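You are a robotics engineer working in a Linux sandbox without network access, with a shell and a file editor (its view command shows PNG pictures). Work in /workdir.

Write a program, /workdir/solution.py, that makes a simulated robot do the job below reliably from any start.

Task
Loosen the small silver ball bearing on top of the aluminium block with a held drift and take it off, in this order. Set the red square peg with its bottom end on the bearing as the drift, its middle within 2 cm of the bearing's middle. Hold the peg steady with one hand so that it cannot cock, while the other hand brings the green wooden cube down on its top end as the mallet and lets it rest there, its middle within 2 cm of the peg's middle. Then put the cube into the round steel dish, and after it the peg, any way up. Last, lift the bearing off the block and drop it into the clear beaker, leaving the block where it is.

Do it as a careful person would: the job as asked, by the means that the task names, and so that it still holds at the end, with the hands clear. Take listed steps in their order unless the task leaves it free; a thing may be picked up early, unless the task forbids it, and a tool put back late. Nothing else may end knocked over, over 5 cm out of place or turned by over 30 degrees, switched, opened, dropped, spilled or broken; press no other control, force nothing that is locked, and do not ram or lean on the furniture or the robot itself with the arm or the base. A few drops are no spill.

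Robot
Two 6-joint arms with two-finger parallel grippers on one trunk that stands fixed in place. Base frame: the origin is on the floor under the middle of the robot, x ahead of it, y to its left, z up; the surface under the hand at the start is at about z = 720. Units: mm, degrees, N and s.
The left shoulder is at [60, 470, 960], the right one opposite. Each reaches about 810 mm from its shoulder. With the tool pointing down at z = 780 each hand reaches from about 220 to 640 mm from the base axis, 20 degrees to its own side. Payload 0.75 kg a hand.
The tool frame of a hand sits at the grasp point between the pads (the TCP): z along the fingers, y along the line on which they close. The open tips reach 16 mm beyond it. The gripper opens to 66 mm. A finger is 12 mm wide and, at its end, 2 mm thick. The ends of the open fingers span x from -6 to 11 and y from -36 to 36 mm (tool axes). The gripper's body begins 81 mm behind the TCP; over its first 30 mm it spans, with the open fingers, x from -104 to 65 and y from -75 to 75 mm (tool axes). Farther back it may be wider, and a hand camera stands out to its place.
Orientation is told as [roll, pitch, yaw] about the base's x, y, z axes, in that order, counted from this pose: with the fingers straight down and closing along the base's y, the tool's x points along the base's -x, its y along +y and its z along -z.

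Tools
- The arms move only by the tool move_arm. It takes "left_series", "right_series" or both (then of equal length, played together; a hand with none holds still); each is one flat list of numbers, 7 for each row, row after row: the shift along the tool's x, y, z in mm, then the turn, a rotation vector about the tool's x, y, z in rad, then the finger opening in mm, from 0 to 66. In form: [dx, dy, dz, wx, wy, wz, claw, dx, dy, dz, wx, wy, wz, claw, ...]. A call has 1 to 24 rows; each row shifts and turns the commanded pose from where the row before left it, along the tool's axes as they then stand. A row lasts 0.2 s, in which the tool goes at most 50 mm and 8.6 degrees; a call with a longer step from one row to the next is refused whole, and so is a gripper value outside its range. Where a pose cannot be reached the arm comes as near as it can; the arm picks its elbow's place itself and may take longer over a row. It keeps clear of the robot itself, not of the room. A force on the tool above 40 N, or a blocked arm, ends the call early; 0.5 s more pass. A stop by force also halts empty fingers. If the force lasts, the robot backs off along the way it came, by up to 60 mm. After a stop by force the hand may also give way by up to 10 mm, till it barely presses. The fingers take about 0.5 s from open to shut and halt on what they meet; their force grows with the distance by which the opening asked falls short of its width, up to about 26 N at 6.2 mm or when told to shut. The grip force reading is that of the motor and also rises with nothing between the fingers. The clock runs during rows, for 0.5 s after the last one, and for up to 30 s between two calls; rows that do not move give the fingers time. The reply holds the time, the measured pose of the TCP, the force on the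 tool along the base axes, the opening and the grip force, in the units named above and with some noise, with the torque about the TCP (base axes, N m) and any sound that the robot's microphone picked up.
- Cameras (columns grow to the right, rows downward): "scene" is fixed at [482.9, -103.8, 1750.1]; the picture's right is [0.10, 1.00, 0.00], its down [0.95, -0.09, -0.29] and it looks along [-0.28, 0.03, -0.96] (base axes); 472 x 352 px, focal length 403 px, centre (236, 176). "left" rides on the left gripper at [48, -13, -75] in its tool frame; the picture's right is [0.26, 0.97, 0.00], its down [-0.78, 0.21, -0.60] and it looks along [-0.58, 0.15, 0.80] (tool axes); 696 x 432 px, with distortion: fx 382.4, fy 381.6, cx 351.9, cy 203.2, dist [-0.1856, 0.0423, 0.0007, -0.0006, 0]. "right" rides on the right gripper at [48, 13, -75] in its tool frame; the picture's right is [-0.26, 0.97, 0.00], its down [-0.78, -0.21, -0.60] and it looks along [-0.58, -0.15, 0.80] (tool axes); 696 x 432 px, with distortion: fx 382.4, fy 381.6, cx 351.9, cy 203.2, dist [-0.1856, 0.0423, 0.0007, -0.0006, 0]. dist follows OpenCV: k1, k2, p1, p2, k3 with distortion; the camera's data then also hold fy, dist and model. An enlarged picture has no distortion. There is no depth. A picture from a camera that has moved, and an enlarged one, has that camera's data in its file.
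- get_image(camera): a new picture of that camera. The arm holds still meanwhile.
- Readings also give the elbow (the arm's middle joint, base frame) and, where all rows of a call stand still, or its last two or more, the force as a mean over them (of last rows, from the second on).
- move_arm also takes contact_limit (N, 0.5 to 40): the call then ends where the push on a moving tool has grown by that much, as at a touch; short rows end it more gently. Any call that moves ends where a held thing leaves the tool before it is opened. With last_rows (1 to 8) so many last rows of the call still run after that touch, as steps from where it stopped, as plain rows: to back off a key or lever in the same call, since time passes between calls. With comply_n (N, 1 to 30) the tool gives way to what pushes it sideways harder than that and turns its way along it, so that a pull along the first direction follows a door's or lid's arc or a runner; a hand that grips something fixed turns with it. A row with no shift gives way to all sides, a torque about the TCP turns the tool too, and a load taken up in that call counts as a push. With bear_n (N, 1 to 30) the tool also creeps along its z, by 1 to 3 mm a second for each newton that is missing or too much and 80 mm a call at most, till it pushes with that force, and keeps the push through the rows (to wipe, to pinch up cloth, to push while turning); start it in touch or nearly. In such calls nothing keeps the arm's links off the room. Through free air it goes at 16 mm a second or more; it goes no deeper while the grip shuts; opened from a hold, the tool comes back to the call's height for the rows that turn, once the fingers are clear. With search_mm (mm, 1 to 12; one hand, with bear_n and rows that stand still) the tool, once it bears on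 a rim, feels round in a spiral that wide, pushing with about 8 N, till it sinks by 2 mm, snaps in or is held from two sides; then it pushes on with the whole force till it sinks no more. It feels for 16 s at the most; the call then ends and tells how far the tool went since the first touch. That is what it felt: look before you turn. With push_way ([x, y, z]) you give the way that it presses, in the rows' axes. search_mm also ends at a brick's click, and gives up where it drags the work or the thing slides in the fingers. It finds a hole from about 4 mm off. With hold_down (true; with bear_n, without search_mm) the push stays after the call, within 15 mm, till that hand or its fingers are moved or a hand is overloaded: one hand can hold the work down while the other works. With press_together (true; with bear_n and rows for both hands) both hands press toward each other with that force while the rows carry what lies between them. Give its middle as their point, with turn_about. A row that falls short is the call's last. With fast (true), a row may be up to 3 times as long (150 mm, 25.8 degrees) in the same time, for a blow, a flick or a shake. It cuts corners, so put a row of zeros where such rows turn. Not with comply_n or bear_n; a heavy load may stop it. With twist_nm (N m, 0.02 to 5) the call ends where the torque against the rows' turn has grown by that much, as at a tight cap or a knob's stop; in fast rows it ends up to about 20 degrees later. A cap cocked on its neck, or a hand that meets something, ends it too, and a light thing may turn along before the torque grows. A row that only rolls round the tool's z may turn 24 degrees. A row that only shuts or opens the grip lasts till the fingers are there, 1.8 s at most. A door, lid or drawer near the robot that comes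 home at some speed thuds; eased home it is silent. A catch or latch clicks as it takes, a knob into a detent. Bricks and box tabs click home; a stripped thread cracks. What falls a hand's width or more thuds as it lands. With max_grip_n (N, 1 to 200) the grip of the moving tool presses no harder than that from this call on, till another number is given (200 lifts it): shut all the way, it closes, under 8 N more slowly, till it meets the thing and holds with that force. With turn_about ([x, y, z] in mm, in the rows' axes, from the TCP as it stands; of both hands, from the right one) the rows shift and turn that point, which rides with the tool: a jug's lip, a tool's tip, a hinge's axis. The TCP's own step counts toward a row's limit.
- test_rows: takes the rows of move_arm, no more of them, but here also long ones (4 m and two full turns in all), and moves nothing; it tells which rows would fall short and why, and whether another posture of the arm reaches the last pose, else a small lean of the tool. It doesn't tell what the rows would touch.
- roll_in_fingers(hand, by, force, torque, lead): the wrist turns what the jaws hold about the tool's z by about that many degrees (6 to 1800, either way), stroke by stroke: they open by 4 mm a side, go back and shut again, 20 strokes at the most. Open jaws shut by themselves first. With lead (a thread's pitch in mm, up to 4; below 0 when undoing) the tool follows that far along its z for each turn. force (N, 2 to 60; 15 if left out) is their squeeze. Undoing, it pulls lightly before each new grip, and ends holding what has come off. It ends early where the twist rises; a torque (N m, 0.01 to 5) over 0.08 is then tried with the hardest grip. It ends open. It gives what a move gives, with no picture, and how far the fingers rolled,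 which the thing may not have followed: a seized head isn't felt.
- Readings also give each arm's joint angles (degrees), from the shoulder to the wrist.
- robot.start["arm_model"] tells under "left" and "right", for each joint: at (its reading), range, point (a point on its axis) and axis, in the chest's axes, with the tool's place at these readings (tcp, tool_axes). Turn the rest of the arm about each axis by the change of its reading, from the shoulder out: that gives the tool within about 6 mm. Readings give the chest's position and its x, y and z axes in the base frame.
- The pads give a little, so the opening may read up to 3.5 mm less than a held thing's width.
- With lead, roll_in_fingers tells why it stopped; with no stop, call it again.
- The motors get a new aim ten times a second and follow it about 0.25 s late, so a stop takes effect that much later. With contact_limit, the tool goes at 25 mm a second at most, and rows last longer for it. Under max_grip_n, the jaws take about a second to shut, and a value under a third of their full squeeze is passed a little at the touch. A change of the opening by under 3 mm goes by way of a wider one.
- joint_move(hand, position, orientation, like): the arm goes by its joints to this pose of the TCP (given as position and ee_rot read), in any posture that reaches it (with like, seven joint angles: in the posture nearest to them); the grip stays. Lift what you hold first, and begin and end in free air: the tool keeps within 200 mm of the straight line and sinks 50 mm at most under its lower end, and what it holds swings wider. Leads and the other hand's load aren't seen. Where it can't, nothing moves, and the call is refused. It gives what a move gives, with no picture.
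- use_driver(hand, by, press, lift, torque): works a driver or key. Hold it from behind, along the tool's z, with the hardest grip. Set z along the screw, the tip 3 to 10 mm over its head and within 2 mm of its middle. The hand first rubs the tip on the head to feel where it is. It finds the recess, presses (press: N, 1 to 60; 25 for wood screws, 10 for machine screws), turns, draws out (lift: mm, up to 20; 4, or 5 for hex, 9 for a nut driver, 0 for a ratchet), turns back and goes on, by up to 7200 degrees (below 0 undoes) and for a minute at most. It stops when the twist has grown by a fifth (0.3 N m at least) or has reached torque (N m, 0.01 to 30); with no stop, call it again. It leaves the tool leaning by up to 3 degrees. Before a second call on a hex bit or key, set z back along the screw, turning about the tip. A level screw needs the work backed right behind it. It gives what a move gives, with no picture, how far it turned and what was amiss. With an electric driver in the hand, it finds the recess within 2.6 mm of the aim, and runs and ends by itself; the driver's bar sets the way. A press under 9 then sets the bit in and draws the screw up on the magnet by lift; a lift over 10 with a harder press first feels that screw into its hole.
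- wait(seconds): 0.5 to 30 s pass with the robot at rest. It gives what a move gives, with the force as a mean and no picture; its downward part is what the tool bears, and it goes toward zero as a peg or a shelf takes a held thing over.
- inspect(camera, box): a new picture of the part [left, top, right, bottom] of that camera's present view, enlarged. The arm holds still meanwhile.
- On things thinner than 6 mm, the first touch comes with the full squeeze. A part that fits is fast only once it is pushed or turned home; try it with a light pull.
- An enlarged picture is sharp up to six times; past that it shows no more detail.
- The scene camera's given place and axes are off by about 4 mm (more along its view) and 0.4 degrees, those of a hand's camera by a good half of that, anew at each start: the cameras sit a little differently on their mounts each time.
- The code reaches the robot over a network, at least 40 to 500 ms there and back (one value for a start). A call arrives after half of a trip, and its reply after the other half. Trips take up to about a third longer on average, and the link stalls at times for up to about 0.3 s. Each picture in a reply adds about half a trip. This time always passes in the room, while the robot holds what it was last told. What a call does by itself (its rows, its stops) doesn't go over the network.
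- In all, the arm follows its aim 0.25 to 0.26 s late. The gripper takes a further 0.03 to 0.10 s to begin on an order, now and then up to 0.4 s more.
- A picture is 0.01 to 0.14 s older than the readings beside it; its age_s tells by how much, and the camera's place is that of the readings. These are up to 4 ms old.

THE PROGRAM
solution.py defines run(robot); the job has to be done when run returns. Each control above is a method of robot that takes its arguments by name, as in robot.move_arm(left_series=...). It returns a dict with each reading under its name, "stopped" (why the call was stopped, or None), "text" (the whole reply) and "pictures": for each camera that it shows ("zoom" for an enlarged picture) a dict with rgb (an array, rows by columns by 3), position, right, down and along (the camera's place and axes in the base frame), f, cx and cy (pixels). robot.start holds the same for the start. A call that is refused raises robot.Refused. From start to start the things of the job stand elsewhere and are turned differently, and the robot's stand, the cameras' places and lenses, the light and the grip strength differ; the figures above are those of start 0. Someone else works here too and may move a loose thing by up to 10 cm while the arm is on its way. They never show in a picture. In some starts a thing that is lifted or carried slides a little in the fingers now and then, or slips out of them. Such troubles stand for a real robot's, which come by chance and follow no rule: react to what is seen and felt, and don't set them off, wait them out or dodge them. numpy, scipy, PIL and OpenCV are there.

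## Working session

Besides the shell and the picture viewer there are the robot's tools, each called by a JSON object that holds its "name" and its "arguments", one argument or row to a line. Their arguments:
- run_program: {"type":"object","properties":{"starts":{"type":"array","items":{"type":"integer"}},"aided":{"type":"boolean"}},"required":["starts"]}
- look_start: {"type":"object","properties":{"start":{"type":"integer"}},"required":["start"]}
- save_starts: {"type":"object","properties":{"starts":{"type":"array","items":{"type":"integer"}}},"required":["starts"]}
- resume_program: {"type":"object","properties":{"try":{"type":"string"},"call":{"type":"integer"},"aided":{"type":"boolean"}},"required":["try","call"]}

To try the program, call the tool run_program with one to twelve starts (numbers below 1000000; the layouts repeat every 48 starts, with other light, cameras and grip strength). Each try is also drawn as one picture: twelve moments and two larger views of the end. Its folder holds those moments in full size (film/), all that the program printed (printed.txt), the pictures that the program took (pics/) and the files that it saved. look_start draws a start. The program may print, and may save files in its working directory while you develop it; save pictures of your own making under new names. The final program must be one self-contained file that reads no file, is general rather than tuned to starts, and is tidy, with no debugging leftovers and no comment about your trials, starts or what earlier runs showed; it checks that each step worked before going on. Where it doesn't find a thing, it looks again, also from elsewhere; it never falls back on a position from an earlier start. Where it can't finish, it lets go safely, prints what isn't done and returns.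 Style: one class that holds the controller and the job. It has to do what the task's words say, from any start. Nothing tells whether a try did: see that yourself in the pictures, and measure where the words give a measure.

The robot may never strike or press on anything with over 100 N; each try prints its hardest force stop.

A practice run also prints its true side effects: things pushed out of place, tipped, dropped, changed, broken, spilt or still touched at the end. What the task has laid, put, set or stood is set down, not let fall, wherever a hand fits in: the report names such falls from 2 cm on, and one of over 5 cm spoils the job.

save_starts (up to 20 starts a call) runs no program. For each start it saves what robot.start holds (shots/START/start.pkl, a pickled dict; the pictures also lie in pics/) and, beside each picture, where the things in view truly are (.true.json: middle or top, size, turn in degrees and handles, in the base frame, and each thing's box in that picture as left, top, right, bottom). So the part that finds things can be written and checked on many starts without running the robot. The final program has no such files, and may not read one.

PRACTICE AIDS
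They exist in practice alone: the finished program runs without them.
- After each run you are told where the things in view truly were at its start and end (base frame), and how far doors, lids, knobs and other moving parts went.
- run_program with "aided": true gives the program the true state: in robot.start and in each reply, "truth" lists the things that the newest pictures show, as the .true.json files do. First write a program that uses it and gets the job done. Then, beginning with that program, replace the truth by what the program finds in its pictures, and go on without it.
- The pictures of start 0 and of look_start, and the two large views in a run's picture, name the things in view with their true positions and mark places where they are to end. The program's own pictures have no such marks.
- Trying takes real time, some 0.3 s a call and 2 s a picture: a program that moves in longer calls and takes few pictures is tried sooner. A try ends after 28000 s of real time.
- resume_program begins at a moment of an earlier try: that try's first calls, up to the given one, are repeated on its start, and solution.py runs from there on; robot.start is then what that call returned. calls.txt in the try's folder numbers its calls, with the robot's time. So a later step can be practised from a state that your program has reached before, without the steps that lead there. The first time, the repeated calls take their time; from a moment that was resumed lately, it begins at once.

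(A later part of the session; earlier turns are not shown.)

{"name": "run_program", "arguments": {
  "starts": [49,150,152,154,156,158,161,162,164,166],
  "aided": true
}}

```text
start 49: the program ran to its end; ended at 436 s after 220 calls; force stops 0; side effects: none; picture: runs/017_start49/film.png
truly, at the start (base frame, mm): square peg middle [529.0, 158.0, 757.0], turned -51.0 degrees; ball bearing middle [470.0, 0.0, 769.0], turned -90.0 degrees; wooden cube middle [573.0, -292.0, 740.0], turned 77.0 degrees; steel parts dish middle [308.0, -146.0, 741.0], turned -101.0 degrees; lab beaker middle [349.0, 30.0, 767.0], turned -145.0 degrees; log book middle [508.0, 860.0, 1060.0], turned -88.0 degrees; computer tower middle [510.0, 862.0, 888.0], turned -90.0 degrees; aluminium block middle [470.0, 0.0, 743.0], turned -90.0 degrees
truly, at the end (base frame, mm): square peg middle [320.0, -168.0, 771.0], turned -150.0 degrees; ball bearing middle [348.0, 30.0, 727.0], turned -90.0 degrees; wooden cube middle [296.0, -126.0, 754.0], turned 119.0 degrees; steel parts dish middle [308.0, -146.0, 741.0], turned -101.0 degrees; lab beaker middle [349.0, 30.0, 767.0], turned -145.0 degrees; log book middle [508.0, 860.0, 1060.0], turned -88.0 degrees; video lead middle [666.0, 507.0, 755.0]
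7  0.5]
[149 312s] look r peg | fing 0.92/1, peg 0.74/3 |  pe[5 1 0] be[5 1 0] cu[5 2 0] 
[151 314s] look r peg | fing 0.92/1, peg 0.73/2 |  pe[5 1 0] be[5 1 0] cu[5 2 0] 
[152 317s]   width 23.1 force 24.9
[154 320s] look r  | peg 0.83/1 |  pe[5 1 0] be[5 1 0] cu[5 2 0] grip [ 3.8 -0.  15.9][-149.9]
[154 320s] PUT right peg dish
[157 327s] look r dish | peg 0.85/0, dish 0.73/0 |  pe[6 1 0]t34 be[5 1 0] cu[5 2 0] grip [ 3.8 -0.1 16.1][-149.6]
[159 334s] look r dish | peg 0.80/0, dish 0.77/0, bear 0.71/0 |  pe[6 2 1]t1 be[5 1 0] cu[5 2 0] grip [ 3.8 -0.  16.2][-149.8]
[165 347s]   lower 4 [ 1.3  1.   0.3  0.4 -0.3 -0.1] [-0.8, -1.0, 3.3]
[166 347s] look r  | peg 0.76/0, bear! 0.06/7 |  pe[5 2 0]t1 be[5 1 0] cu[5 2 0] grip [ 3.7 -0.1 16.3][-149.9]
[168 351s] look r peg | fing 0.84/1, peg 0.80/2 |  pe[6 2 1] be[5 1 0] cu[5 2 0] 
[168 351s]   off [ 12.7 -22.1  30.5] {'peg': ([320.0, -168.0, 771.0], 0), 'dish': ([308.0, -146.0, 741.0], 0)}
[173 360s] beaker change 0.000 med 0.001
[173 360s] GRASP left bearing [474.1   2.8 784.7] tilt 20 q [ 48.  55.  57.   5.  50. -16.]
[177 378s] beaker change 0.077 med 0.014
[178 378s] look l bearing | fing 0.82/0, bear 0.73/0, bloc 0.79/0 |  pe[6 2 1] be[5 1 0] cu[5 2 0] 
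[181 382s] look l bearing | fing 0.91/1, bear 0.70/1, bloc 0.78/0 |  pe[6 2 1] be[5 1 0] cu[5 2 0] 
[182 386s]   reach 1 [-0.2  0.5 -2.1]
[183 386s] look l bearing | fing 0.93/1, bear 0.72/1, bloc 0.72/0 |  pe[6 2 1] be[5 1 1] cu[5 2 0] 
[187 394s]   lower 4 [-0.3 -0.9  0.7 -0.1 -0.   0.2] [-14.4, 15.9, 0.3]
[188 397s]   width 20.8 force 25.0
[190 400s] look l  |  |  pe[6 2 1] be[5 2 1] cu[5 2 0] grip [ 6.5  0.  15.6][-159.5]
[190 400s] PUT left bearing beaker
[193 406s] beaker change 0.688 med 0.181
[194 406s] look l beaker | beak 0.81/1 |  pe[6 2 1] be[5 2 1]t26 cu[5 2 0] grip [ 6.5  0.  15.7][-159.5]
[196 410s] look l beaker | beak 0.69/1 |  pe[6 2 1] be[5 2 1]t10 cu[5 2 0] grip [ 6.5  0.  15.6][-159.5]
[200 419s]   off [ -0.7   1.8 -40. ] {'bearing': ([347.0, 25.0, 827.0], 10), 'beaker': ([349.0, 30.0, 767.0], 0)}
[205 430s] beaker change 0.571 med 0.102
[217 430s] find scene cube [ 299.8 -119.3  765.2] [0.68, 0.69, 0, 0, 0, 0]
[218 430s] beaker change 0.000 med 0.001
[219 430s] look l  | fing 0.70/1, bloc 0.67/2, beak! 0.40/1 |  pe[6 2 1] be[5 2 0] cu[ 4  7 11] 
[220 430s] look r  | fing 0.88/1, bloc 0.79/2, beak! 0.60/1 |  pe[6 2 1] be[5 2 0] cu[ 4  7 11] 
The job is done.
cpu 88 offsets [-0.4  0.  -0.1  1.2 -1.2 -0.3] [-0.2  0.3 -0.2 -0.1  0.   2.1]

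start 150: the program ran to its end; ended at 517 s after 301 calls; force stops 0; side effects: none; picture: runs/017_start150/film.png
truly, at the start (base frame, mm): square peg middle [463.0, 65.0, 757.0], turned 77.0 degrees; ball bearing middle [420.0, 0.0, 769.0], turned -90.0 degrees; wooden cube middle [435.0, -226.0, 740.0], turned 140.0 degrees; steel parts dish middle [286.0, -146.0, 741.0], turned -146.0 degrees; lab beaker middle [342.0, 237.0, 767.0], turned -155.0 degrees; aluminium block middle [420.0, 0.0, 743.0], turned -90.0 degrees; keyboard middle [700.0, 240.0, 733.0], turned -87.0 degrees; video lead middle [616.0, 508.0, 755.0]
truly, at the end (base frame, mm): square peg middle [310.0, -157.0, 771.0], turned 149.0 degrees; ball bearing middle [335.0, 232.0, 727.0], turned -131.0 degrees; wooden cube middle [267.0, -133.0, 754.0], turned 150.0 degrees; steel parts dish middle [286.0, -146.0, 741.0], turned -146.0 degrees; lab beaker middle [342.0, 237.0, 767.0], turned -155.0 degrees; video lead middle [616.0, 508.0, 755.0]; log book middle [458.0, 860.0, 1060.0], turned -88.0 degrees
.83/1 |  pe[ 1 -2  0] be[ 1 -2  0] cu[0 0 0] 
[237 394s]   width 22.9 force 30.5
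[239 398s] look r  | peg 0.76/1 |  pe[ 1 -3  1] be[ 1 -2  0] cu[0 0 0] grip [ 3.4  0.3 15.7][-166.2]
[239 398s] PUT right peg dish
[242 405s] look r dish | peg 0.84/2, dish 0.85/1, bloc 0.71/2, bear 0.83/0 |  pe[ 1 -2  1]t16 be[ 1 -2  0] cu[0 0 0] grip [ 3.   0.2 16. ][-165.]
[244 410s] look r dish | peg 0.80/1, dish 0.88/0 |  pe[ 0 -1  0] be[ 1 -2  0] cu[0 0 0] grip [ 2.7  0.1 16.2][-164.6]
[249 422s]   lower 4 [ 1.7  1.8  0.1  0.5 -0.2 -0.3] [0.2, 1.9, -0.1]
[250 422s] look r  | peg 0.75/0 |  pe[1 0 0]t1 be[ 1 -2  0] cu[0 0 0] grip [ 2.6  0.1 16.3][-164.5]
[252 425s] look r peg | fing 0.86/0, peg 0.75/1 |  pe[ 1 -1  0] be[ 1 -2  0] cu[0 0 0] 
[252 425s]   off [ 24.3 -10.8  30.4] {'peg': ([310.0, -157.0, 771.0], 0), 'dish': ([286.0, -146.0, 741.0], 0)}
[257 434s] beaker change 0.000 med 0.001
[257 434s] GRASP left bearing [420.7  -1.4 784.4] tilt 15 q [ 51.  51.  64.   4.  53. -14.]
[262 458s] beaker change 0.082 med 0.038
[262 458s] glance cube! 0.49/1, cube 0.67/1, peg 0.73/2, dish 0.57/3
[263 458s] look l bearing | fing 0.91/0, bear 0.74/1, bloc 0.68/0 |  pe[ 1 -1  0] be[ 1 -2  0] cu[0 0 0] 
[266 463s] look l bearing | fing 0.92/2, bear 0.70/1, bloc 0.68/0 |  pe[ 1 -1  0] be[ 1 -2  0] cu[0 0 0] 
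[268 467s] look l bearing | fing 0.92/2, bear 0.73/1, bloc 0.66/0 |  pe[ 1 -1  0] be[ 1 -2  0] cu[0 0 0] 
[273 478s]   lower 5 [ 2.1 -2.3 -0.5 -0.6 -0.5  0. ] [0.2, -1.1, 0.1]
[274 480s]   width 20.8 force 30.4
[276 483s] look l  | peg! 0.49/1 |  pe[ 1 -1  0] be[ 0 -1  0] cu[0 0 0] grip [ 6.4  0.  14.2][-164.3]
[276 483s] PUT left bearing beaker
[281 491s] beaker change 0.898 med 0.419
[281 491s] glance cube 0.60/2, peg 0.73/2, dish 0.57/3, bloc! 0.48/1, bloc 0.61/3
[282 491s] look l beaker | beak 0.76/2 |  pe[ 1 -1  0] be[1 0 0]t20 cu[0 0 0] grip [ 6.3  0.  14.2][-164.3]
[284 494s] look l beaker | beak 0.74/1 |  pe[ 1 -1  0] be[1 0 0]t15 cu[0 0 0] grip [ 6.3  0.  14.2][-164.3]
[287 500s]   reach 3 [-0.6 -0.1 -1.1]
[289 505s]   off [  0.1  -0.9 -40. ] {'bearing': ([341.0, 233.0, 834.0], 15), 'beaker': ([342.0, 237.0, 767.0], 0)}
[293 515s] beaker change 0.894 med 0.330
[299 515s] beaker change 0.000 med 0.001
[300 515s] look l  | fing 0.70/1, bloc 0.69/2, beak 0.65/1 |  pe[ 1 -1  0] be[7 2 0] cu[0 0 0] 
[301 515s] look r  | fing 0.94/0, bloc! 0.55/3 |  pe[ 1 -1  0] be[7 2 0] cu[0 0 0] 
The job is done.
cpu 151 offsets [ 0.7 -0.1  0.2 -1.4 -2.2  3.9] [-0.2  0.2 -0.1 -0.5  1.5 -2.7]

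start 152: the program ran to its end; ended at 422 s after 199 calls; force stops 0; side effects: none; picture: runs/017_start152/film.png
truly, at the start (base frame, mm): square peg middle [417.0, 28.0, 757.0], turned -51.0 degrees; ball bearing middle [370.0, -50.0, 769.0], turned -90.0 degrees; wooden cube middle [499.0, -169.0, 740.0], turned -87.0 degrees; steel parts dish middle [286.0, -264.0, 741.0], turned 94.0 degrees; lab beaker middle [391.0, 145.0, 767.0], turned -63.0 degrees; aluminium block middle [370.0, -50.0, 743.0], turned -90.0 degrees
truly, at the end (base frame, mm): square peg middle [298.0, -285.0, 771.0], turned -60.0 degrees; ball bearing middle [390.0, 142.0, 727.0], turned -90.0 degrees; wooden cube middle [273.0, -242.0, 754.0], turned -60.0 degrees; steel parts dish middle [286.0, -264.0, 741.0], turned 94.0 degrees; lab beaker middle [391.0, 145.0, 767.0], turned -63.0 degrees; log book middle [408.0, 810.0, 1060.0], turned -88.0 degrees; video lead middle [566.0, 457.0, 755.0]; computer tower middle [410.0, 812.0, 888.0], turned -90.0 degrees
eg 0.82/1, beak! 0.59/0 |  pe[2 1 0] be[2 1 1] cu[2 0 0] 
[134 296s] look r peg | fing 0.92/0, peg 0.81/1, beak! 0.54/0 |  pe[2 1 0] be[2 1 1] cu[2 0 0] 
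[135 300s]   width 23.1 force 32.2
[137 303s] look r  | peg 0.83/1 |  pe[2 1 0]t1 be[2 1 1] cu[2 0 0] grip [ 3.  -0.1 17.6][-169.9]
[137 303s] PUT right peg dish
[141 311s] look r dish | peg 0.86/1, dish 0.69/0 |  pe[2 1 0]t15 be[2 1 1] cu[2 0 0] grip [ 2.7 -0.1 18.1][-169.2]
[143 317s] look r dish | peg 0.85/0, dish 0.85/0 |  pe[2 1 0]t1 be[2 1 1] cu[2 0 0] grip [ 2.8 -0.1 18. ][-169.8]
[148 328s]   lower 4 [ 1.1  1.8 -0.6  0.3 -0.3 -0.1] [-3.7, -0.6, 0.7]
[149 328s] look r  | peg 0.79/0 |  pe[1 0 0]t1 be[2 1 1] cu[2 0 0] grip [ 2.9 -0.1 17.8][-170.]
[151 332s] look r peg | fing 0.91/1, peg 0.78/1 |  pe[2 1 1] be[2 1 1] cu[2 0 0] 
[151 332s]   off [ 12.9 -21.4  30.5] {'peg': ([298.0, -285.0, 771.0], 0), 'dish': ([286.0, -264.0, 741.0], 0)}
[156 342s] beaker change 0.000 med 0.003
[156 342s] GRASP left bearing [371.6 -49.  784.6] tilt 15 q [58. 53. 59.  3. 54. -0.]
[160 364s] beaker change 0.141 med 0.040
[161 364s] look l bearing | fing 0.90/0, bear 0.75/1, bloc 0.73/0 |  pe[2 1 1] be[2 1 1] cu[2 0 0] 
[164 369s] look l bearing | fing 0.94/0, bear 0.66/1, bloc! 0.57/1 |  pe[2 1 1] be[2 1 1] cu[2 0 0] 
[167 376s]   reach 3 [-0.3 -0.9  0.8]
[168 376s] look l bearing | fing 0.94/0, bear 0.72/1, bloc 0.72/0 |  pe[2 1 1] be[2 1 1] cu[2 0 0] 
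[172 385s]   lower 4 [-0.4 -1.1 -0.3 -0.3 -0.  -0. ] [-10.0, 16.3, -0.1]
[173 388s]   width 20.8 force 32.6
[175 391s] look l  |  |  pe[2 1 1] be[2 1 0] cu[2 0 0] grip [ 4.7  0.  15.4][-164.8]
[175 391s] PUT left bearing beaker
[178 397s] beaker change 0.150 med 0.032
[179 397s] beaker change 0.000 med 0.003
[180 397s] find scene beaker [394.  142.  767.5] [0.84]
[181 397s] look l beaker | beak 0.70/0 |  pe[2 1 1] be[ 2  1 -1]t15 cu[2 0 0] grip [ 4.7  0.  15.4][-164.8]
[183 401s] look l beaker | beak 0.74/0 |  pe[2 1 1] be[2 1 0]t16 cu[2 0 0] grip [ 4.8  0.  15.4][-164.8]
[186 408s]   off [ -0.6  -0.1 -40. ] {'bearing': ([390.0, 142.0, 833.0], 16), 'beaker': ([391.0, 145.0, 767.0], 0)}
[191 419s] beaker change 0.297 med 0.031
[197 419s] beaker change 0.000 med 0.001
[198 419s] look l  | fing 0.67/0, bloc! 0.50/7, beak! 0.50/0 |  pe[2 1 1] be[4 0 0] cu[2 0 0] 
[199 419s] look r  | fing 0.90/1, peg 0.75/1, dish 0.68/0, bloc! 0.52/2, beak! 0.46/0 |  pe[2 0 1] be[4 0 0] cu[2 0 0] 
The job is done.
cpu 92 offsets [ 0.8  0.2 -0.3 -2.3 -1.1 -1.4] [-0.1  0.1  0.1 -0.5  0.9 -2.5]

start 154: the program ran to its end; ended at 447 s after 197 calls; force stops 0; side effects: none; picture: runs/017_start154/film.png
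truly, at the start (base frame, mm): square peg middle [513.0, 36.0, 757.0], turned 16.0 degrees; ball bearing middle [470.0, -50.0, 769.0], turned -90.0 degrees; wooden cube middle [484.0, -297.0, 740.0], turned 59.0 degrees; steel parts dish middle [308.0, -103.0, 741.0], turned -113.0 degrees; lab beaker middle [276.0, 154.0, 767.0], turned -65.0 degrees; aluminium block middle [470.0, -50.0, 743.0], turned -90.0 degrees
truly, at the end (base frame, mm): square peg middle [335.0, -103.0, 771.0], turned 0.0 degrees; ball bearing middle [277.0, 151.0, 727.0], turned -110.0 degrees; wooden cube middle [286.0, -101.0, 754.0], turned -90.0 degrees; steel parts dish middle [308.0, -103.0, 741.0], turned -113.0 degrees; lab beaker middle [276.0, 154.0, 767.0], turned -65.0 degrees; log book middle [508.0, 810.0, 1060.0], turned -88.0 degrees; computer tower middle [510.0, 812.0, 888.0], turned -90.0 degrees; video lead middle [666.0, 458.0, 755.0]
] look r peg | fing 0.91/0, peg 0.87/1 |  pe[-3 -2  1] be[-3 -3  0] cu[-4 -2  0] 
[135 319s]   width 23.2 force 23.8
[137 322s] look r  | peg 0.87/0 |  pe[-4 -2  0]t1 be[-3 -3  0] cu[-4 -2  0] grip [ 3.5 -0.  16.6][-164.8]
[137 322s] PUT right peg dish
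[140 328s] look r dish | peg 0.85/0, dish 0.67/1 |  pe[-3 -2 -1]t34 be[-3 -3  0] cu[-4 -2  0] grip [ 3.3 -0.1 16.8][-164.4]
[142 335s] look r dish | peg 0.86/0, dish 0.80/0 |  pe[-3 -1 -1]t1 be[-3 -3  0] cu[-4 -2  0] grip [ 3.3 -0.1 16.8][-164.5]
[147 347s]   lower 4 [ 0.9 -0.  -1.2  0.1 -0.2  0.1] [-3.8, -6.7, -0.7]
[148 347s] look r  | peg 0.83/0 |  pe[-3 -3 -1]t1 be[-3 -3  0] cu[-4 -2  0] grip [ 3.3 -0.1 16.9][-164.5]
[150 352s] look r peg | fing 0.92/0, peg 0.82/2, bear 0.81/1 |  pe[-3 -2  1] be[-3 -3  0] cu[-3 -2  0] 
[150 352s]   off [26.7  0.6 30.5] {'peg': ([335.0, -103.0, 771.0], 0), 'dish': ([308.0, -103.0, 741.0], 0)}
[156 367s] beaker change 0.000 med 0.003
[156 367s] GRASP left bearing [464.8 -49.4 784.5] tilt 30 q [ 50.  56.  57.   9.  37. -16.]
[160 385s] beaker change 0.002 med 0.049
[161 385s] beaker change 0.000 med 0.001
[162 385s] find scene beaker [274.5 148.3 767.5] [0.8]
[163 385s] look l bearing | fing 0.89/0, bear 0.78/0, bloc 0.79/0 |  pe[-3 -2  1] be[-3 -3  0] cu[-3 -2  0] 
[166 391s] look l bearing | fing 0.90/0, bear 0.74/1, bloc 0.83/0 |  pe[-3 -2  1] be[-3 -3  0] cu[-3 -2  0] 
[168 395s] look l bearing | fing 0.90/0, bear 0.76/1 |  pe[-3 -2  1] be[-3 -2  0] cu[-3 -2  0] 
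[172 405s]   lower 4 [ 1.  -1.6  1.5 -0.3 -0.3  0.4] [3.2, -2.1, -3.2]
[173 408s]   width 21.0 force 23.8
[175 411s] look l  |  |  pe[-3 -2  1] be[-4 -3  0]t1 cu[-3 -2  0] grip [ 5.8  0.  15.1][-149.7]
[175 411s] PUT left bearing beaker
[179 419s] beaker change 0.476 med 0.077
[180 419s] look l beaker | beak 0.74/1, peg 0.78/2 |  pe[-3 -2  1] be[-2 -2  0]t35 cu[-3 -2  0] grip [ 5.9  0.  15.1][-149.8]
[182 423s] look l beaker | beak 0.84/2, peg 0.82/0 |  pe[-3 -2  1] be[-1 -3  0]t20 cu[-3 -2  0] grip [ 5.9  0.  15.1][-149.8]
[185 432s]   off [  0.5  -0.  -40. ] {'bearing': ([277.0, 150.0, 829.0], 20), 'beaker': ([276.0, 154.0, 767.0], 0)}
[189 443s] beaker change 0.517 med 0.086
[195 443s] beaker change 0.000 med 0.001
[196 443s] look l  | fing 0.73/1, peg 0.83/1, bloc 0.77/1 |  pe[-3 -2  1] be[-1 -2  0] cu[-3 -2  0] 
[197 443s] look r  | fing 0.87/0, peg 0.84/2, bloc 0.71/1 |  pe[-3 -2  1] be[-1 -2  0] cu[-3 -2  0] 
The job is done.
cpu 87 offsets [ 0.6 -0.2 -0.2 -1.2  0.3  1.3] [-0.6 -0.1  0.1  2.4  0.   1.1]

start 156: the program ran to its end; ended at 441 s after 218 calls; force stops 0; side effects: none; picture: runs/017_start156/film.png
truly, at the start (base frame, mm): square peg middle [436.0, 161.0, 757.0], turned -42.0 degrees; ball bearing middle [420.0, -50.0, 769.0], turned -90.0 degrees; wooden cube middle [445.0, -196.0, 740.0], turned 46.0 degrees; steel parts dish middle [295.0, -171.0, 741.0], turned -82.0 degrees; lab beaker middle [306.0, 46.0, 767.0], turned 141.0 degrees; aluminium block middle [420.0, -50.0, 743.0], turned -90.0 degrees
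truly, at the end (base frame, mm): square peg middle [274.0, -159.0, 771.0], turned 149.0 degrees; ball bearing middle [304.0, 45.0, 727.0], turned -86.0 degrees; wooden cube middle [316.0, -184.0, 754.0], turned -29.0 degrees; steel parts dish middle [295.0, -171.0, 741.0], turned -82.0 degrees; lab beaker middle [306.0, 46.0, 767.0], turned 141.0 degrees; log book middle [458.0, 810.0, 1060.0], turned -88.0 degrees; video lead middle [616.0, 458.0, 755.0]; computer tower middle [460.0, 812.0, 888.0], turned -90.0 degrees
79/1 |  pe[-2  2  0]t1 be[-3  0  1] cu[-4  3  0] grip [ 2.9 -0.1 20.9][-173.8]
[157 326s]   lower 4 [ 1.3  0.7 -0.   0.3 -0.1 -0.1] [-3.7, -3.4, 0.2]
[158 326s] look r  | peg 0.80/0 |  pe[-3  2  0]t1 be[-3  0  1] cu[-4  3  0] grip [ 2.8 -0.1 21. ][-173.8]
[160 330s] look r peg | fing 0.89/0, peg 0.84/2 |  pe[-2  2  1] be[-3  0  1] cu[-4  3  0] 
[160 330s]   off [-19.7  12.5  30.5] {'peg': ([274.0, -159.0, 771.0], 0), 'dish': ([295.0, -171.0, 741.0], 0)}
[165 338s] beaker change 0.000 med 0.004
[165 338s] GRASP right bearing [416.4 -49.  784.2] tilt 10 q [ 47.  45.  73.   8.  51. -30.]
[169 371s] beaker change 0.000 med 0.047
[170 371s] beaker change 0.000 med 0.001
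[171 371s] find scene beaker [303.1  46.8 767.5] [0.82]
[172 371s] look r bearing | fing 0.91/0, bear 0.75/0, bloc 0.76/0 |  pe[-2  2  1] be[-3  0  1] cu[-4  3  0] 
[175 376s] look r bearing | fing 0.91/2, bear 0.77/0, bloc 0.82/0 |  pe[-2  2  1] be[-3  0  1] cu[-4  3  0] 
[178 383s]   reach 3 [-1.6 -2.1 -1.6]
[179 383s] look r bearing | fing 0.92/2, bear 0.83/0, bloc 0.83/0 |  pe[-2  2  1] be[-3  0  1] cu[-4  3  0] 
[181 386s] look r bearing | fing 0.92/1, bear 0.88/0, bloc 0.70/2 |  pe[-2  2  1] be[-3  0  1] cu[-4  3  0] 
[184 392s]   reach 3 [ 0.3 -0.2 -0. ]
[185 392s] look r bearing | fing 0.92/1, bear 0.88/0, bloc 0.83/0 |  pe[-2  2  1] be[-3  0  1] cu[-4  3  0] 
[189 401s]   lower 4 [-0.3  1.  -1.   0.2  0.   0. ] [1.9, 2.7, 0.4]
[190 403s]   width 20.4 force 21.3
[192 406s] look r  |  |  pe[-2  2  1] be[-3 -2  0]t1 cu[-4  3  0] grip [ 4.8  0.  13.6][-169.5]
[192 406s] PUT right bearing beaker
[196 414s] beaker change 0.086 med 0.056
[197 414s] beaker change 0.000 med 0.001
[198 414s] find scene beaker [303.1  46.8 767.5] [0.82]
[199 414s] look r beaker | beak 0.60/2 |  pe[-3  2  1] be[-3 -2  3]t1 cu[-4  3  0] grip [ 4.8  0.  13.6][-169.6]
[201 418s] look r beaker | beak 0.71/2 |  pe[-2  2  1] be[-3 -2  2] cu[-4  3  0] grip [ 4.8  0.  13.6][-169.6]
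[204 425s]   reach 1 [-0.6 -1.  -6.2]
[205 427s]   off [ -2.2  -2.1 -40.2] {'bearing': ([307.0, 49.0, 833.0], 0), 'beaker': ([306.0, 46.0, 767.0], 0)}
[210 439s] beaker change 0.333 med 0.042
[212 439s] beaker change 0.105 med 0.006
[216 439s] beaker change 0.105 med 0.006
[217 439s] look l  | fing! 0.56/0, bloc 0.69/1 |  pe[-3  2  1] be[-3 -1  0] cu[-4  3  0] 
[218 439s] look r  | fing 0.83/0, bloc! 0.59/2 |  pe[-3  2  1] be[-3 -1  0] cu[-4  3  0] 
The job is done.
cpu 102 offsets [-0.5  0.1  0.2  2.4 -0.2  2.4] [ 0.4  0.2  0.3 -1.7  0.5 -0.3]

start 158: the program ran to its end; ended at 484 s after 201 calls; force stops 0; side effects: none; picture: runs/017_start158/film.png
truly, at the start (base frame, mm): square peg middle [339.0, 140.0, 757.0], turned 151.0 degrees; ball bearing middle [470.0, 0.0, 769.0], turned -90.0 degrees; wooden cube middle [496.0, -194.0, 740.0], turned 166.0 degrees; steel parts dish middle [301.0, -45.0, 741.0], turned -174.0 degrees; lab beaker middle [308.0, 249.0, 767.0], turned 28.0 degrees; aluminium block middle [470.0, 0.0, 743.0], turned -90.0 degrees
truly, at the end (base frame, mm): square peg middle [276.0, -43.0, 771.0], turned 180.0 degrees; ball bearing middle [302.0, 257.0, 727.0], turned 151.0 degrees; wooden cube middle [324.0, -45.0, 754.0], turned 90.0 degrees; steel parts dish middle [301.0, -45.0, 741.0], turned -174.0 degrees; lab beaker middle [308.0, 249.0, 767.0], turned 28.0 degrees; log book middle [508.0, 860.0, 1060.0], turned -88.0 degrees; video lead middle [666.0, 507.0, 755.0]
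] be[-2 -3  0] cu[-1 -2  0] 
[137 335s] look r peg | fing 0.92/0, peg 0.88/1 |  pe[-2 -3  1] be[-2 -3  0] cu[-1 -2  0] 
[139 338s] look r peg | fing 0.91/0, peg 0.88/0 |  pe[-2 -3  1] be[-2 -3  0] cu[-1 -2  0] 
[140 342s]   width 23.0 force 32.5
[142 345s] look r  | peg 0.84/0 |  pe[-1 -2  0]t1 be[-2 -3  0] cu[-1 -2  0] grip [ 4.5 -0.1 15.1][-154.8]
[142 345s] PUT right peg dish
[146 356s] look r dish | peg 0.86/0, dish 0.78/1 |  pe[-2 -1  0]t34 be[-2 -3  0] cu[-1 -2  0] grip [ 4.5 -0.  15.2][-154.7]
[148 364s] look r dish | peg 0.88/0, dish 0.79/0 |  pe[-1 -2  0]t1 be[-2 -3  0] cu[-1 -2  0] grip [ 4.7  0.  15. ][-155.3]
[154 379s]   lower 5 [ 1.   1.   0.1  0.2 -0.  -0.4] [5.7, 7.9, 2.0]
[155 379s] look r  | peg 0.84/0 |  pe[-2 -1 -1] be[-2 -3  0] cu[-1 -2  0] grip [ 4.9  0.1 14.8][-155.3]
[157 384s] look r peg | fing 0.79/2, peg 0.85/1 |  pe[-2 -2  1] be[-2 -3  0] cu[-1 -2  0] 
[157 384s]   off [-25.    2.6  30.5] {'peg': ([276.0, -43.0, 771.0], 0), 'dish': ([301.0, -45.0, 741.0], 0)}
[162 396s] beaker change 0.000 med 0.012
[162 396s] GRASP left bearing [467.2  -2.  784.7] tilt 20 q [ 47.  53.  60.   7.  46. -18.]
[166 416s] look l bearing | fing 0.93/0, bear 0.74/1, bloc 0.72/0 |  pe[-2 -2  1] be[-2 -3  0] cu[-1 -2  0] 
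[169 422s] look l bearing | fing 0.94/0, bear 0.72/1, bloc 0.72/0 |  pe[-2 -2  1] be[-2 -3  0] cu[-1 -2  0] 
[172 430s]   reach 3 [1.  0.6 0.2]
[173 430s] look l bearing | fing 0.94/0, bear 0.73/1, bloc 0.73/0 |  pe[-2 -2  1] be[-2 -3  0] cu[-1 -2  0] 
[177 440s]   lower 4 [ 0.3 -0.3 -0.9 -0.2 -0.1  0.1] [0.2, -0.2, -2.8]
[178 442s]   width 20.7 force 33.2
[180 446s] look l  |  |  pe[-2 -2  1] be[-2 -3  1]t1 cu[-1 -2  0] grip [ 3.8  0.  13.9][-159.8]
[180 446s] PUT left bearing beaker
[184 455s] look l beaker | beak 0.76/1, bloc 0.76/0 |  pe[-2 -2  1] be[ 0 -3  1]t20 cu[-1 -2  0] grip [ 3.8  0.  13.9][-159.8]
[186 459s] look l beaker | beak 0.74/1, bloc 0.76/0 |  pe[-2 -2  1] be[ 0 -3  1]t21 cu[-1 -2  0] grip [ 3.8  0.  13.9][-159.8]
[189 468s]   off [  0.   -0.6 -40. ] {'bearing': ([305.0, 251.0, 825.0], 21), 'beaker': ([308.0, 249.0, 767.0], 0)}
[193 478s] beaker change 0.280 med 0.020
[199 478s] beaker change 0.000 med 0.001
[200 478s] look l  | fing 0.75/0, cube 0.61/1, bloc 0.75/1, beak 0.63/1 |  pe[-2 -2  1] be[  6 -13   0]t180 cu[-1 -3  0] 
[201 478s] look r  | fing 0.92/0, bloc 0.70/1 |  pe[-2 -2  1] be[  6 -13   0]t180 cu[-1 -2  0] 
The job is done.
cpu 85 offsets [ 0.3  0.1 -0.1 -1.6  1.   2.6] [ 0.7  0.2 -0.  -3.1  0.3  2.3]

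start 161: the program ran to its end; ended at 494 s after 206 calls; force stops 0; side effects: none; picture: runs/017_start161/film.png
truly, at the start (base frame, mm): square peg middle [385.0, 41.0, 757.0], turned 140.0 degrees; ball bearing middle [470.0, -50.0, 769.0], turned -90.0 degrees; wooden cube middle [508.0, -263.0, 740.0], turned 17.0 degrees; steel parts dish middle [292.0, -213.0, 741.0], turned -102.0 degrees; lab beaker middle [368.0, 159.0, 767.0], turned 7.0 degrees; aluminium block middle [470.0, -50.0, 743.0], turned -90.0 degrees
truly, at the end (base frame, mm): square peg middle [314.0, -225.0, 771.0], turned -121.0 degrees; ball bearing middle [364.0, 163.0, 727.0], turned -84.0 degrees; wooden cube middle [271.0, -199.0, 754.0], turned 60.0 degrees; steel parts dish middle [292.0, -213.0, 741.0], turned -102.0 degrees; lab beaker middle [368.0, 159.0, 767.0], turned 7.0 degrees; log book middle [508.0, 810.0, 1060.0], turned -88.0 degrees; computer tower middle [510.0, 812.0, 888.0], turned -90.0 degrees; video lead middle [666.0, 458.0, 755.0]
3, peg 0.82/3, beak! 0.60/2 |  pe[-1 -1  0] be[-2 -2  0] cu[-1 -1  0] 
[143 347s] look r peg | fing 0.91/0, peg 0.61/5 |  pe[-1 -1  0] be[-2 -2  0] cu[-1 -1  0] 
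[145 351s] look r peg | fing 0.93/0, peg 0.84/1 |  pe[-1 -1  1] be[-2 -2  0] cu[-1 -1  0] 
[146 355s]   width 23.0 force 32.2
[148 359s] look r  | peg 0.75/1, bear 0.75/0 |  pe[-1 -1  0] be[-2 -1  0] cu[-1 -1  0] grip [ 4.1 -0.1 15.5][-164.8]
[148 359s] PUT right peg dish
[151 367s] look r dish | peg 0.83/0, dish 0.77/0 |  pe[-1 -1 -1]t15 be[-2 -1  0] cu[-1 -1  0] grip [ 3.9 -0.1 15.7][-164.4]
[153 373s] look r dish | peg 0.80/0, dish 0.81/0 |  pe[-2 -1  0]t1 be[-2 -1  0] cu[-1 -1  0] grip [ 3.8 -0.1 15.7][-164.4]
[156 382s]   reach 3 [-1.1 -0.4 -1. ]
[160 391s]   lower 4 [0.1 0.6 0.3 0.1 0.1 0.1] [-5.4, -2.6, 2.4]
[161 391s] look r  | peg 0.78/0 |  pe[-2  0  0]t1 be[-2 -1  0] cu[-1 -1  0] grip [ 3.8 -0.1 15.7][-164.4]
[163 395s] look r peg | fing 0.87/0, peg 0.77/3 |  pe[-2 -1  1] be[-2 -1  0] cu[-1 -1  0] 
[163 395s]   off [ 21.9 -12.3  30.5] {'peg': ([314.0, -225.0, 771.0], 0), 'dish': ([292.0, -213.0, 741.0], 0)}
[168 405s] beaker change 0.000 med 0.018
[168 405s] GRASP left bearing [466.4 -47.7 784.6] tilt 30 q [52. 57. 55. -5. 40. 10.]
[172 422s] look l bearing | fing 0.89/0, bear 0.80/0, bloc 0.76/1 |  pe[-2 -1  1] be[-2 -1  0] cu[-1 -1  0] 
[175 429s] look l bearing | fing 0.84/3, bear 0.79/0, bloc 0.75/0 |  pe[-2 -1  1] be[-2 -1  0] cu[-1 -1  0] 
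[177 434s] look l bearing | fing 0.85/3, bear 0.79/1 |  pe[-2 -1  1] be[-2 -1  0] cu[-1 -1  0] 
[181 444s]   lower 4 [ 0.2 -0.1  0.1 -0.2 -0.   0.3] [-11.7, 14.3, 0.2]
[182 447s]   width 20.3 force 32.3
[184 450s] look l  |  |  pe[-2 -1  1] be[-1  0  0] cu[-1 -1  0] grip [ 6.   0.  15.8][-149.7]
[184 450s] PUT left bearing beaker
[187 457s] look l beaker | beak 0.81/2 |  pe[-2 -1  1] be[-1  1  1]t36 cu[-1 -1  0] grip [ 5.9  0.  15.9][-149.7]
[189 463s] look l beaker | beak 0.77/3 |  pe[-2 -1  1] be[-1  1  1]t20 cu[-1 -1  0] grip [ 6.   0.  15.9][-149.7]
[193 473s]   off [ -0.3  -0.8 -40. ] {'bearing': ([373.0, 157.0, 829.0], 20), 'beaker': ([368.0, 159.0, 767.0], 0)}
[198 487s] beaker change 0.294 med 0.024
[204 487s] beaker change 0.000 med 0.001
[205 487s] look l  | fing 0.73/0, bloc! 0.48/0, beak! 0.48/1 |  pe[-2 -1  1] be[ 6 -5  0] cu[-1 -1  0] 
[206 487s] look r  | fing 0.87/1, bloc! 0.45/1, beak! 0.35/2 |  pe[-2 -1  1] be[ 6 -5  0] cu[-1 -1  0] 
The job is done.
cpu 83 offsets [ 0.6  0.1  0.1 -1.3 -2.2  1.4] [-0.2  0.2 -0.1 -0.   0.6 -2.9]

start 162: the program ran to its end; ended at 450 s after 204 calls; force stops 0; side effects: none; picture: runs/017_start162/film.png
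truly, at the start (base frame, mm): square peg middle [568.0, 122.0, 757.0], turned -109.0 degrees; ball bearing middle [470.0, -50.0, 769.0], turned -90.0 degrees; wooden cube middle [533.0, -204.0, 740.0], turned 105.0 degrees; steel parts dish middle [330.0, -150.0, 741.0], turned 80.0 degrees; lab beaker middle [342.0, 158.0, 767.0], turned -16.0 degrees; log book middle [504.0, 811.0, 1060.0], turned -89.0 degrees; computer tower middle [506.0, 813.0, 888.0], turned -91.0 degrees; aluminium block middle [470.0, -50.0, 743.0], turned -90.0 degrees
truly, at the end (base frame, mm): square peg middle [353.0, -163.0, 771.0], turned 150.0 degrees; ball bearing middle [344.0, 158.0, 727.0], turned -90.0 degrees; wooden cube middle [310.0, -138.0, 754.0], turned 60.0 degrees; steel parts dish middle [330.0, -150.0, 741.0], turned 80.0 degrees; lab beaker middle [342.0, 158.0, 767.0], turned -16.0 degrees; log book middle [504.0, 811.0, 1060.0], turned -89.0 degrees; computer tower middle [506.0, 813.0, 888.0], turned -91.0 degrees; video lead middle [664.0, 460.0, 755.0]
-3. ]
[145 321s] look r peg | fing 0.90/2, peg 0.87/0 |  pe[ 0 -3  0] be[ 0 -3  0] cu[ 1 -2  0] 
[146 324s]   width 22.9 force 32.3
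[148 328s] look r  | peg 0.82/0 |  pe[ 0 -3  0] be[ 0 -3  0] cu[ 1 -2  0] grip [ 1.8  0.1 13.4][-165.4]
[148 328s] PUT right peg dish
[151 333s] glance cube! 0.16/2, cube 0.62/0, dish 0.58/2, bloc 0.51/1, beak 0.76/1
[152 333s] look r dish | peg 0.70/0, dish 0.75/2, bloc! 0.58/1, bear! 0.22/1 |  pe[ 0 -2  0]t15 be[ 0 -3  0] cu[ 1 -2  0] grip [ 2.   0.2 13.4][-165.9]
[154 340s] look r dish | peg 0.83/0, dish 0.70/0 |  pe[ 0 -3 -1] be[ 0 -3  0] cu[ 1 -2  0] grip [ 1.7  0.2 13.4][-165.2]
[159 352s]   lower 4 [ 0.7  0.5 -0.6  0.3 -0.4  0. ] [-3.4, -6.5, 1.0]
[160 352s] look r  | peg 0.79/0 |  pe[ 0 -3 -1]t1 be[ 0 -3  0] cu[ 1 -2  0] grip [ 1.7  0.2 13.4][-165.1]
[162 360s] look r peg | fing 0.91/0, peg 0.87/1 |  pe[ 0 -3  0] be[ 0 -3  0] cu[ 1 -2  0] 
[162 360s]   off [ 23.1 -13.1  30.4] {'peg': ([353.0, -163.0, 771.0], 0), 'dish': ([330.0, -150.0, 741.0], 0)}
[168 377s] beaker change 0.000 med 0.005
[168 377s] GRASP left bearing [467.9 -50.  784.7] tilt 30 q [ 52.  57.  56.   4.  36. -12.]
[172 394s] look l bearing | fing 0.88/2, bear 0.78/0, bloc 0.75/0 |  pe[ 0 -3  0] be[ 0 -3  0] cu[ 1 -2  0] 
[175 399s] look l bearing | fing 0.90/0, bear 0.74/0, bloc 0.83/0 |  pe[ 0 -3  0] be[ 0 -3  0] cu[ 1 -2  0] 
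[176 403s]   reach 1 [ 0.3  1.  -2.6]
[177 403s] look l bearing | fing 0.91/0, bear 0.75/0 |  pe[ 0 -3  0] be[ 0 -3  0] cu[ 1 -2  0] 
[181 412s]   lower 4 [ 0.2 -0.2  0.2 -0.3  0.1 -0.2] [-5.1, 5.6, -0.6]
[182 415s]   width 20.8 force 32.6
[184 418s] look l  |  |  pe[ 0 -3  0] be[-1 -3  0]t1 cu[ 1 -2  0] grip [ 5.7  0.  15.1][-149.5]
[184 418s] PUT left bearing beaker
[187 425s] look l beaker | beak 0.73/0, bloc 0.67/1 |  pe[ 0 -3  0] be[ 1 -3  1]t35 cu[ 1 -2  0] grip [ 5.7  0.  15.1][-149.5]
[189 429s] look l beaker | beak 0.76/1, bloc 0.71/0 |  pe[ 0 -3  0] be[ 1 -2  1]t20 cu[ 1 -2  0] grip [ 5.7  0.  15.1][-149.5]
[192 436s]   off [ -0.2   0.3 -40. ] {'bearing': ([344.0, 156.0, 825.0], 20), 'beaker': ([342.0, 158.0, 767.0], 0)}
[196 446s] beaker change 0.312 med 0.033
[202 446s] beaker change 0.000 med 0.001
[203 446s] look l  | fing 0.75/0, peg 0.77/1, bloc 0.73/1, beak 0.63/3 |  pe[ 0 -3  0] be[ 1 -3  0] cu[ 0 -2  0] 
[204 446s] look r  | fing 0.84/0, peg 0.79/2, bloc 0.76/1, beak! 0.46/1 |  pe[ 0 -3  1] be[ 1 -3  0] cu[ 1 -2  0] 
The job is done.
cpu 84 offsets [-0.7 -0.3 -0.2  3.5  1.4 -1.2] [ 0.1  0.1  0.  -1.   0.2  0.7]

start 164: the program ran to its end; ended at 474 s after 240 calls; force stops 0; side effects: none; picture: runs/017_start164/film.png
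truly, at the start (base frame, mm): square peg middle [549.0, 251.0, 757.0], turned 152.0 degrees; ball bearing middle [470.0, 0.0, 769.0], turned -90.0 degrees; wooden cube middle [467.0, -219.0, 740.0], turned -29.0 degrees; steel parts dish middle [304.0, -139.0, 741.0], turned 4.0 degrees; lab beaker middle [279.0, 71.0, 767.0], turned -137.0 degrees; aluminium block middle [470.0, 0.0, 743.0], turned -90.0 degrees
truly, at the end (base frame, mm): square peg middle [318.0, -161.0, 771.0], turned -60.0 degrees; ball bearing middle [271.0, 76.0, 727.0], turned -87.0 degrees; wooden cube middle [293.0, -117.0, 754.0], turned 120.0 degrees; steel parts dish middle [304.0, -139.0, 741.0], turned 5.0 degrees; lab beaker middle [279.0, 71.0, 767.0], turned -137.0 degrees; log book middle [508.0, 860.0, 1060.0], turned -88.0 degrees; video lead middle [666.0, 507.0, 755.0]
 GRASP right peg [468.5  -4.1 826.6] tilt 25 q [ 55.  50.  59. -22.  53.  58.]
[171 330s] look r peg | fing 0.80/0, peg 0.89/1 |  pe[ 2 -2  0] be[2 0 0] cu[3 0 0] 
[174 334s] look r peg | fing 0.78/3, peg 0.89/1 |  pe[ 2 -2  0] be[2 0 0] cu[3 0 0] 
[177 342s]   reach 3 [-0.6  1.   1.8]
[178 342s] look r peg | fing 0.83/3, peg 0.86/2 |  pe[ 2 -1  0] be[2 0 0] cu[3 0 0] 
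[179 344s]   width 23.2 force 32.3
[181 348s] look r  | peg 0.81/0 |  pe[ 3 -1  1] be[2 0 0] cu[3 0 0] grip [ 3.8 -0.1 18. ][-154.4]
[181 348s] PUT right peg dish
[185 356s] look r dish | peg 0.87/0, dish 0.75/0 |  pe[ 2  0 -1]t14 be[2 0 0] cu[3 0 0] grip [ 4.1 -0.1 18. ][-154.9]
[187 362s] look r dish | peg 0.81/0, dish 0.70/0 |  pe[ 2 -1  0]t1 be[2 0 0] cu[3 0 0] grip [ 4.1 -0.1 17.9][-154.9]
[193 375s]   lower 4 [ 0.8  0.5 -0.7  0.3 -0.2 -0.1] [-3.1, -5.8, 2.3]
[194 375s] look r  | peg 0.79/0 |  pe[ 2 -1  0] be[2 0 0] cu[3 0 0] grip [ 3.7 -0.2 18. ][-155.]
[196 379s] look r peg | fing 0.92/1, peg 0.84/2 |  pe[ 2 -1  0] be[2 0 0] cu[3 0 0] 
[196 379s]   off [ 13.1 -22.6  30.5] {'peg': ([318.0, -161.0, 771.0], 0), 'dish': ([304.0, -139.0, 741.0], 0)}
[202 396s] beaker change 0.000 med 0.001
[202 396s] GRASP left bearing [471.1   0.1 784.7] tilt 20 q [49. 55. 57. -1. 50.  7.]
[206 418s] look l bearing | fing 0.93/0, bear 0.77/1, bloc 0.74/1 |  pe[ 2 -1  0] be[2 0 1] cu[3 0 0] 
[209 422s] look l bearing | fing 0.90/0, bear 0.69/1, bloc 0.76/0 |  pe[ 2 -1  0] be[ 2 -1  1] cu[3 0 0] 
[211 426s] look l bearing | fing 0.91/0, bear 0.69/1, bloc 0.76/1 |  pe[ 2 -1  0] be[ 2 -1  1] cu[3 0 0] 
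[216 436s]   lower 5 [ 1.2 -1.6 -0.3 -0.5 -0.3  0.2] [-5.5, 7.2, -0.5]
[217 438s]   width 20.5 force 32.6
[219 442s] look l  |  |  pe[ 2 -1  0] be[2 1 0]t1 cu[3 0 0] grip [ 5.6  0.  13.5][-159.4]
[219 442s] PUT left bearing beaker
[222 448s] look l beaker | beak 0.71/1 |  pe[ 2 -1  0] be[2 0 1]t20 cu[3 0 0] grip [ 5.6  0.  13.4][-159.4]
[224 453s] look l beaker | beak 0.70/1, bloc 0.77/0 |  pe[ 2 -1  0] be[3 0 1]t20 cu[3 0 0] grip [ 5.6  0.  13.4][-159.4]
[227 459s]   off [  0.    0.4 -40. ] {'bearing': ([279.0, 68.0, 833.0], 20), 'beaker': ([279.0, 71.0, 767.0], 0)}
[232 472s] beaker change 0.218 med 0.013
[238 472s] beaker change 0.000 med 0.001
[239 472s] look l  | fing 0.72/2, bloc 0.76/1 |  pe[ 2 -1  0] be[10 -6  0] cu[3 0 0] 
[240 472s] look r  | fing 0.82/0, bloc 0.77/1 |  pe[ 2 -1  0] be[10 -6  0] cu[3 0 0] 
The job is done.
cpu 98 offsets [ 0.6  0.   0.1 -1.2 -1.8 -2.2] [-0.4 -0.1 -0.   0.5  1.4 -2.7]

start 166: the program ran to its end; ended at 436 s after 201 calls; force stops 0; side effects: none; picture: runs/017_start166/film.png
truly, at the start (base frame, mm): square peg middle [404.0, 127.0, 757.0], turned 116.0 degrees; ball bearing middle [420.0, -50.0, 769.0], turned -90.0 degrees; wooden cube middle [452.0, -279.0, 740.0], turned -31.0 degrees; steel parts dish middle [270.0, -334.0, 741.0], turned -38.0 degrees; lab beaker middle [312.0, 100.0, 767.0], turned 105.0 degrees; aluminium block middle [420.0, -50.0, 743.0], turned -90.0 degrees; computer mouse middle [720.0, -140.0, 739.0], turned -98.0 degrees
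truly, at the end (base frame, mm): square peg middle [248.0, -318.0, 771.0], turned -121.0 degrees; ball bearing middle [318.0, 92.0, 727.0], turned -90.0 degrees; wooden cube middle [291.0, -344.0, 754.0], turned 59.0 degrees; steel parts dish middle [270.0, -334.0, 741.0], turned -38.0 degrees; lab beaker middle [312.0, 100.0, 767.0], turned 105.0 degrees; log book middle [458.0, 810.0, 1060.0], turned -88.0 degrees; video lead middle [616.0, 457.0, 755.0]; computer tower middle [460.0, 812.0, 888.0], turned -90.0 degrees
|  pe[2 4 0] be[1 4 0] cu[5 4 0] 
[136 306s]   width 23.1 force 30.8
[138 309s] look r  | peg 0.89/0 |  pe[2 5 0]t1 be[1 4 0] cu[5 4 0] grip [ 3.4 -0.1 16.4][-169.7]
[138 309s] PUT right peg dish
[142 318s] look r dish | peg 0.83/0, dish 0.80/1, bloc! 0.60/2, bear 0.79/0 |  pe[ 4  5 -1]t1 be[2 4 0] cu[5 4 0] grip [ 3.4 -0.1 16.5][-169.3]
[144 325s] look r dish | peg 0.82/0, dish 0.74/0 |  pe[ 4  5 -1]t1 be[2 4 0] cu[5 4 0] grip [ 3.4 -0.1 16.5][-169.2]
[149 338s]   lower 4 [ 0.5  1.1 -0.7  0.1 -0.2 -0.3] [-6.8, -2.7, 3.3]
[150 338s] look r  | peg 0.81/0 |  pe[ 4  4 -1]t1 be[2 4 0] cu[5 4 0] grip [ 3.3 -0.1 16.5][-169.2]
[152 342s] look r peg | fing 0.81/2, peg 0.85/2 |  pe[4 4 0] be[2 4 0] cu[5 4 0] 
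[152 342s]   off [-21.9  16.   30.5] {'peg': ([248.0, -318.0, 771.0], 0), 'dish': ([270.0, -334.0, 741.0], 0)}
[157 353s] beaker change 0.000 med 0.010
[157 353s] GRASP left bearing [420.1 -43.7 784.7] tilt 25 q [54. 53. 63.  5. 40. -8.]
[161 375s] beaker change 0.000 med 0.017
[162 375s] beaker change 0.000 med 0.001
[163 375s] find scene beaker [313.  103.9 767.5] [0.83]
[164 375s] look l bearing | fing 0.91/0, bear 0.77/1, bloc 0.75/0 |  pe[4 4 0] be[2 4 0] cu[5 4 0] 
[167 381s] look l bearing | fing 0.92/0, bear 0.73/0, bloc 0.77/0 |  pe[4 4 0] be[1 4 0] cu[5 4 0] 
[169 385s] look l bearing | fing 0.93/0, bear 0.73/1, bloc 0.76/0 |  pe[4 4 0] be[1 4 0] cu[5 4 0] 
[174 397s]   lower 5 [ 0.4 -1.8 -0.3 -0.7 -0.4 -0.1] [14.1, -19.4, -0.5]
[175 399s]   width 21.0 force 31.1
[177 402s] look l  |  |  pe[4 4 0] be[ 2  5 -1] cu[5 4 0] grip [ 5.5  0.  14.5][-154.3]
[177 402s] PUT left bearing beaker
[180 408s] beaker change 0.000 med 0.009
[181 408s] beaker change 0.000 med 0.001
[182 408s] find scene beaker [312.9 103.9 767.5] [0.8]
[183 408s] look l beaker | beak 0.72/3, bloc 0.68/1 |  pe[4 4 0] be[1 4 0]t25 cu[5 4 0] grip [ 5.5  0.  14.4][-154.3]
[185 413s] look l beaker | beak 0.71/1, bloc 0.70/0 |  pe[4 4 0] be[0 4 0]t26 cu[5 4 0] grip [ 5.5  0.  14.4][-154.3]
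[186 415s]   reach 1 [-0.8  0.7 -3. ]
[188 420s]   off [  0.4  -1.4 -40. ] {'bearing': ([313.0, 102.0, 833.0], 26), 'beaker': ([312.0, 100.0, 767.0], 0)}
[193 432s] beaker change 0.230 med 0.032
[199 432s] beaker change 0.000 med 0.001
[200 432s] look l  | fing 0.69/0, bloc 0.70/1 |  pe[4 4 0] be[-3 10  0] cu[5 4 0] 
[201 432s] look r  | fing 0.93/1, peg 0.83/1, bloc 0.74/1 |  pe[4 4 1] be[-3 10  0] cu[5 4 0] 
The job is done.
cpu 91 offsets [ 0.2 -0.  -0.1 -1.5 -0.5 -0.7] [-0.5 -0.2 -0.   3.3 -0.6  1.6]
```

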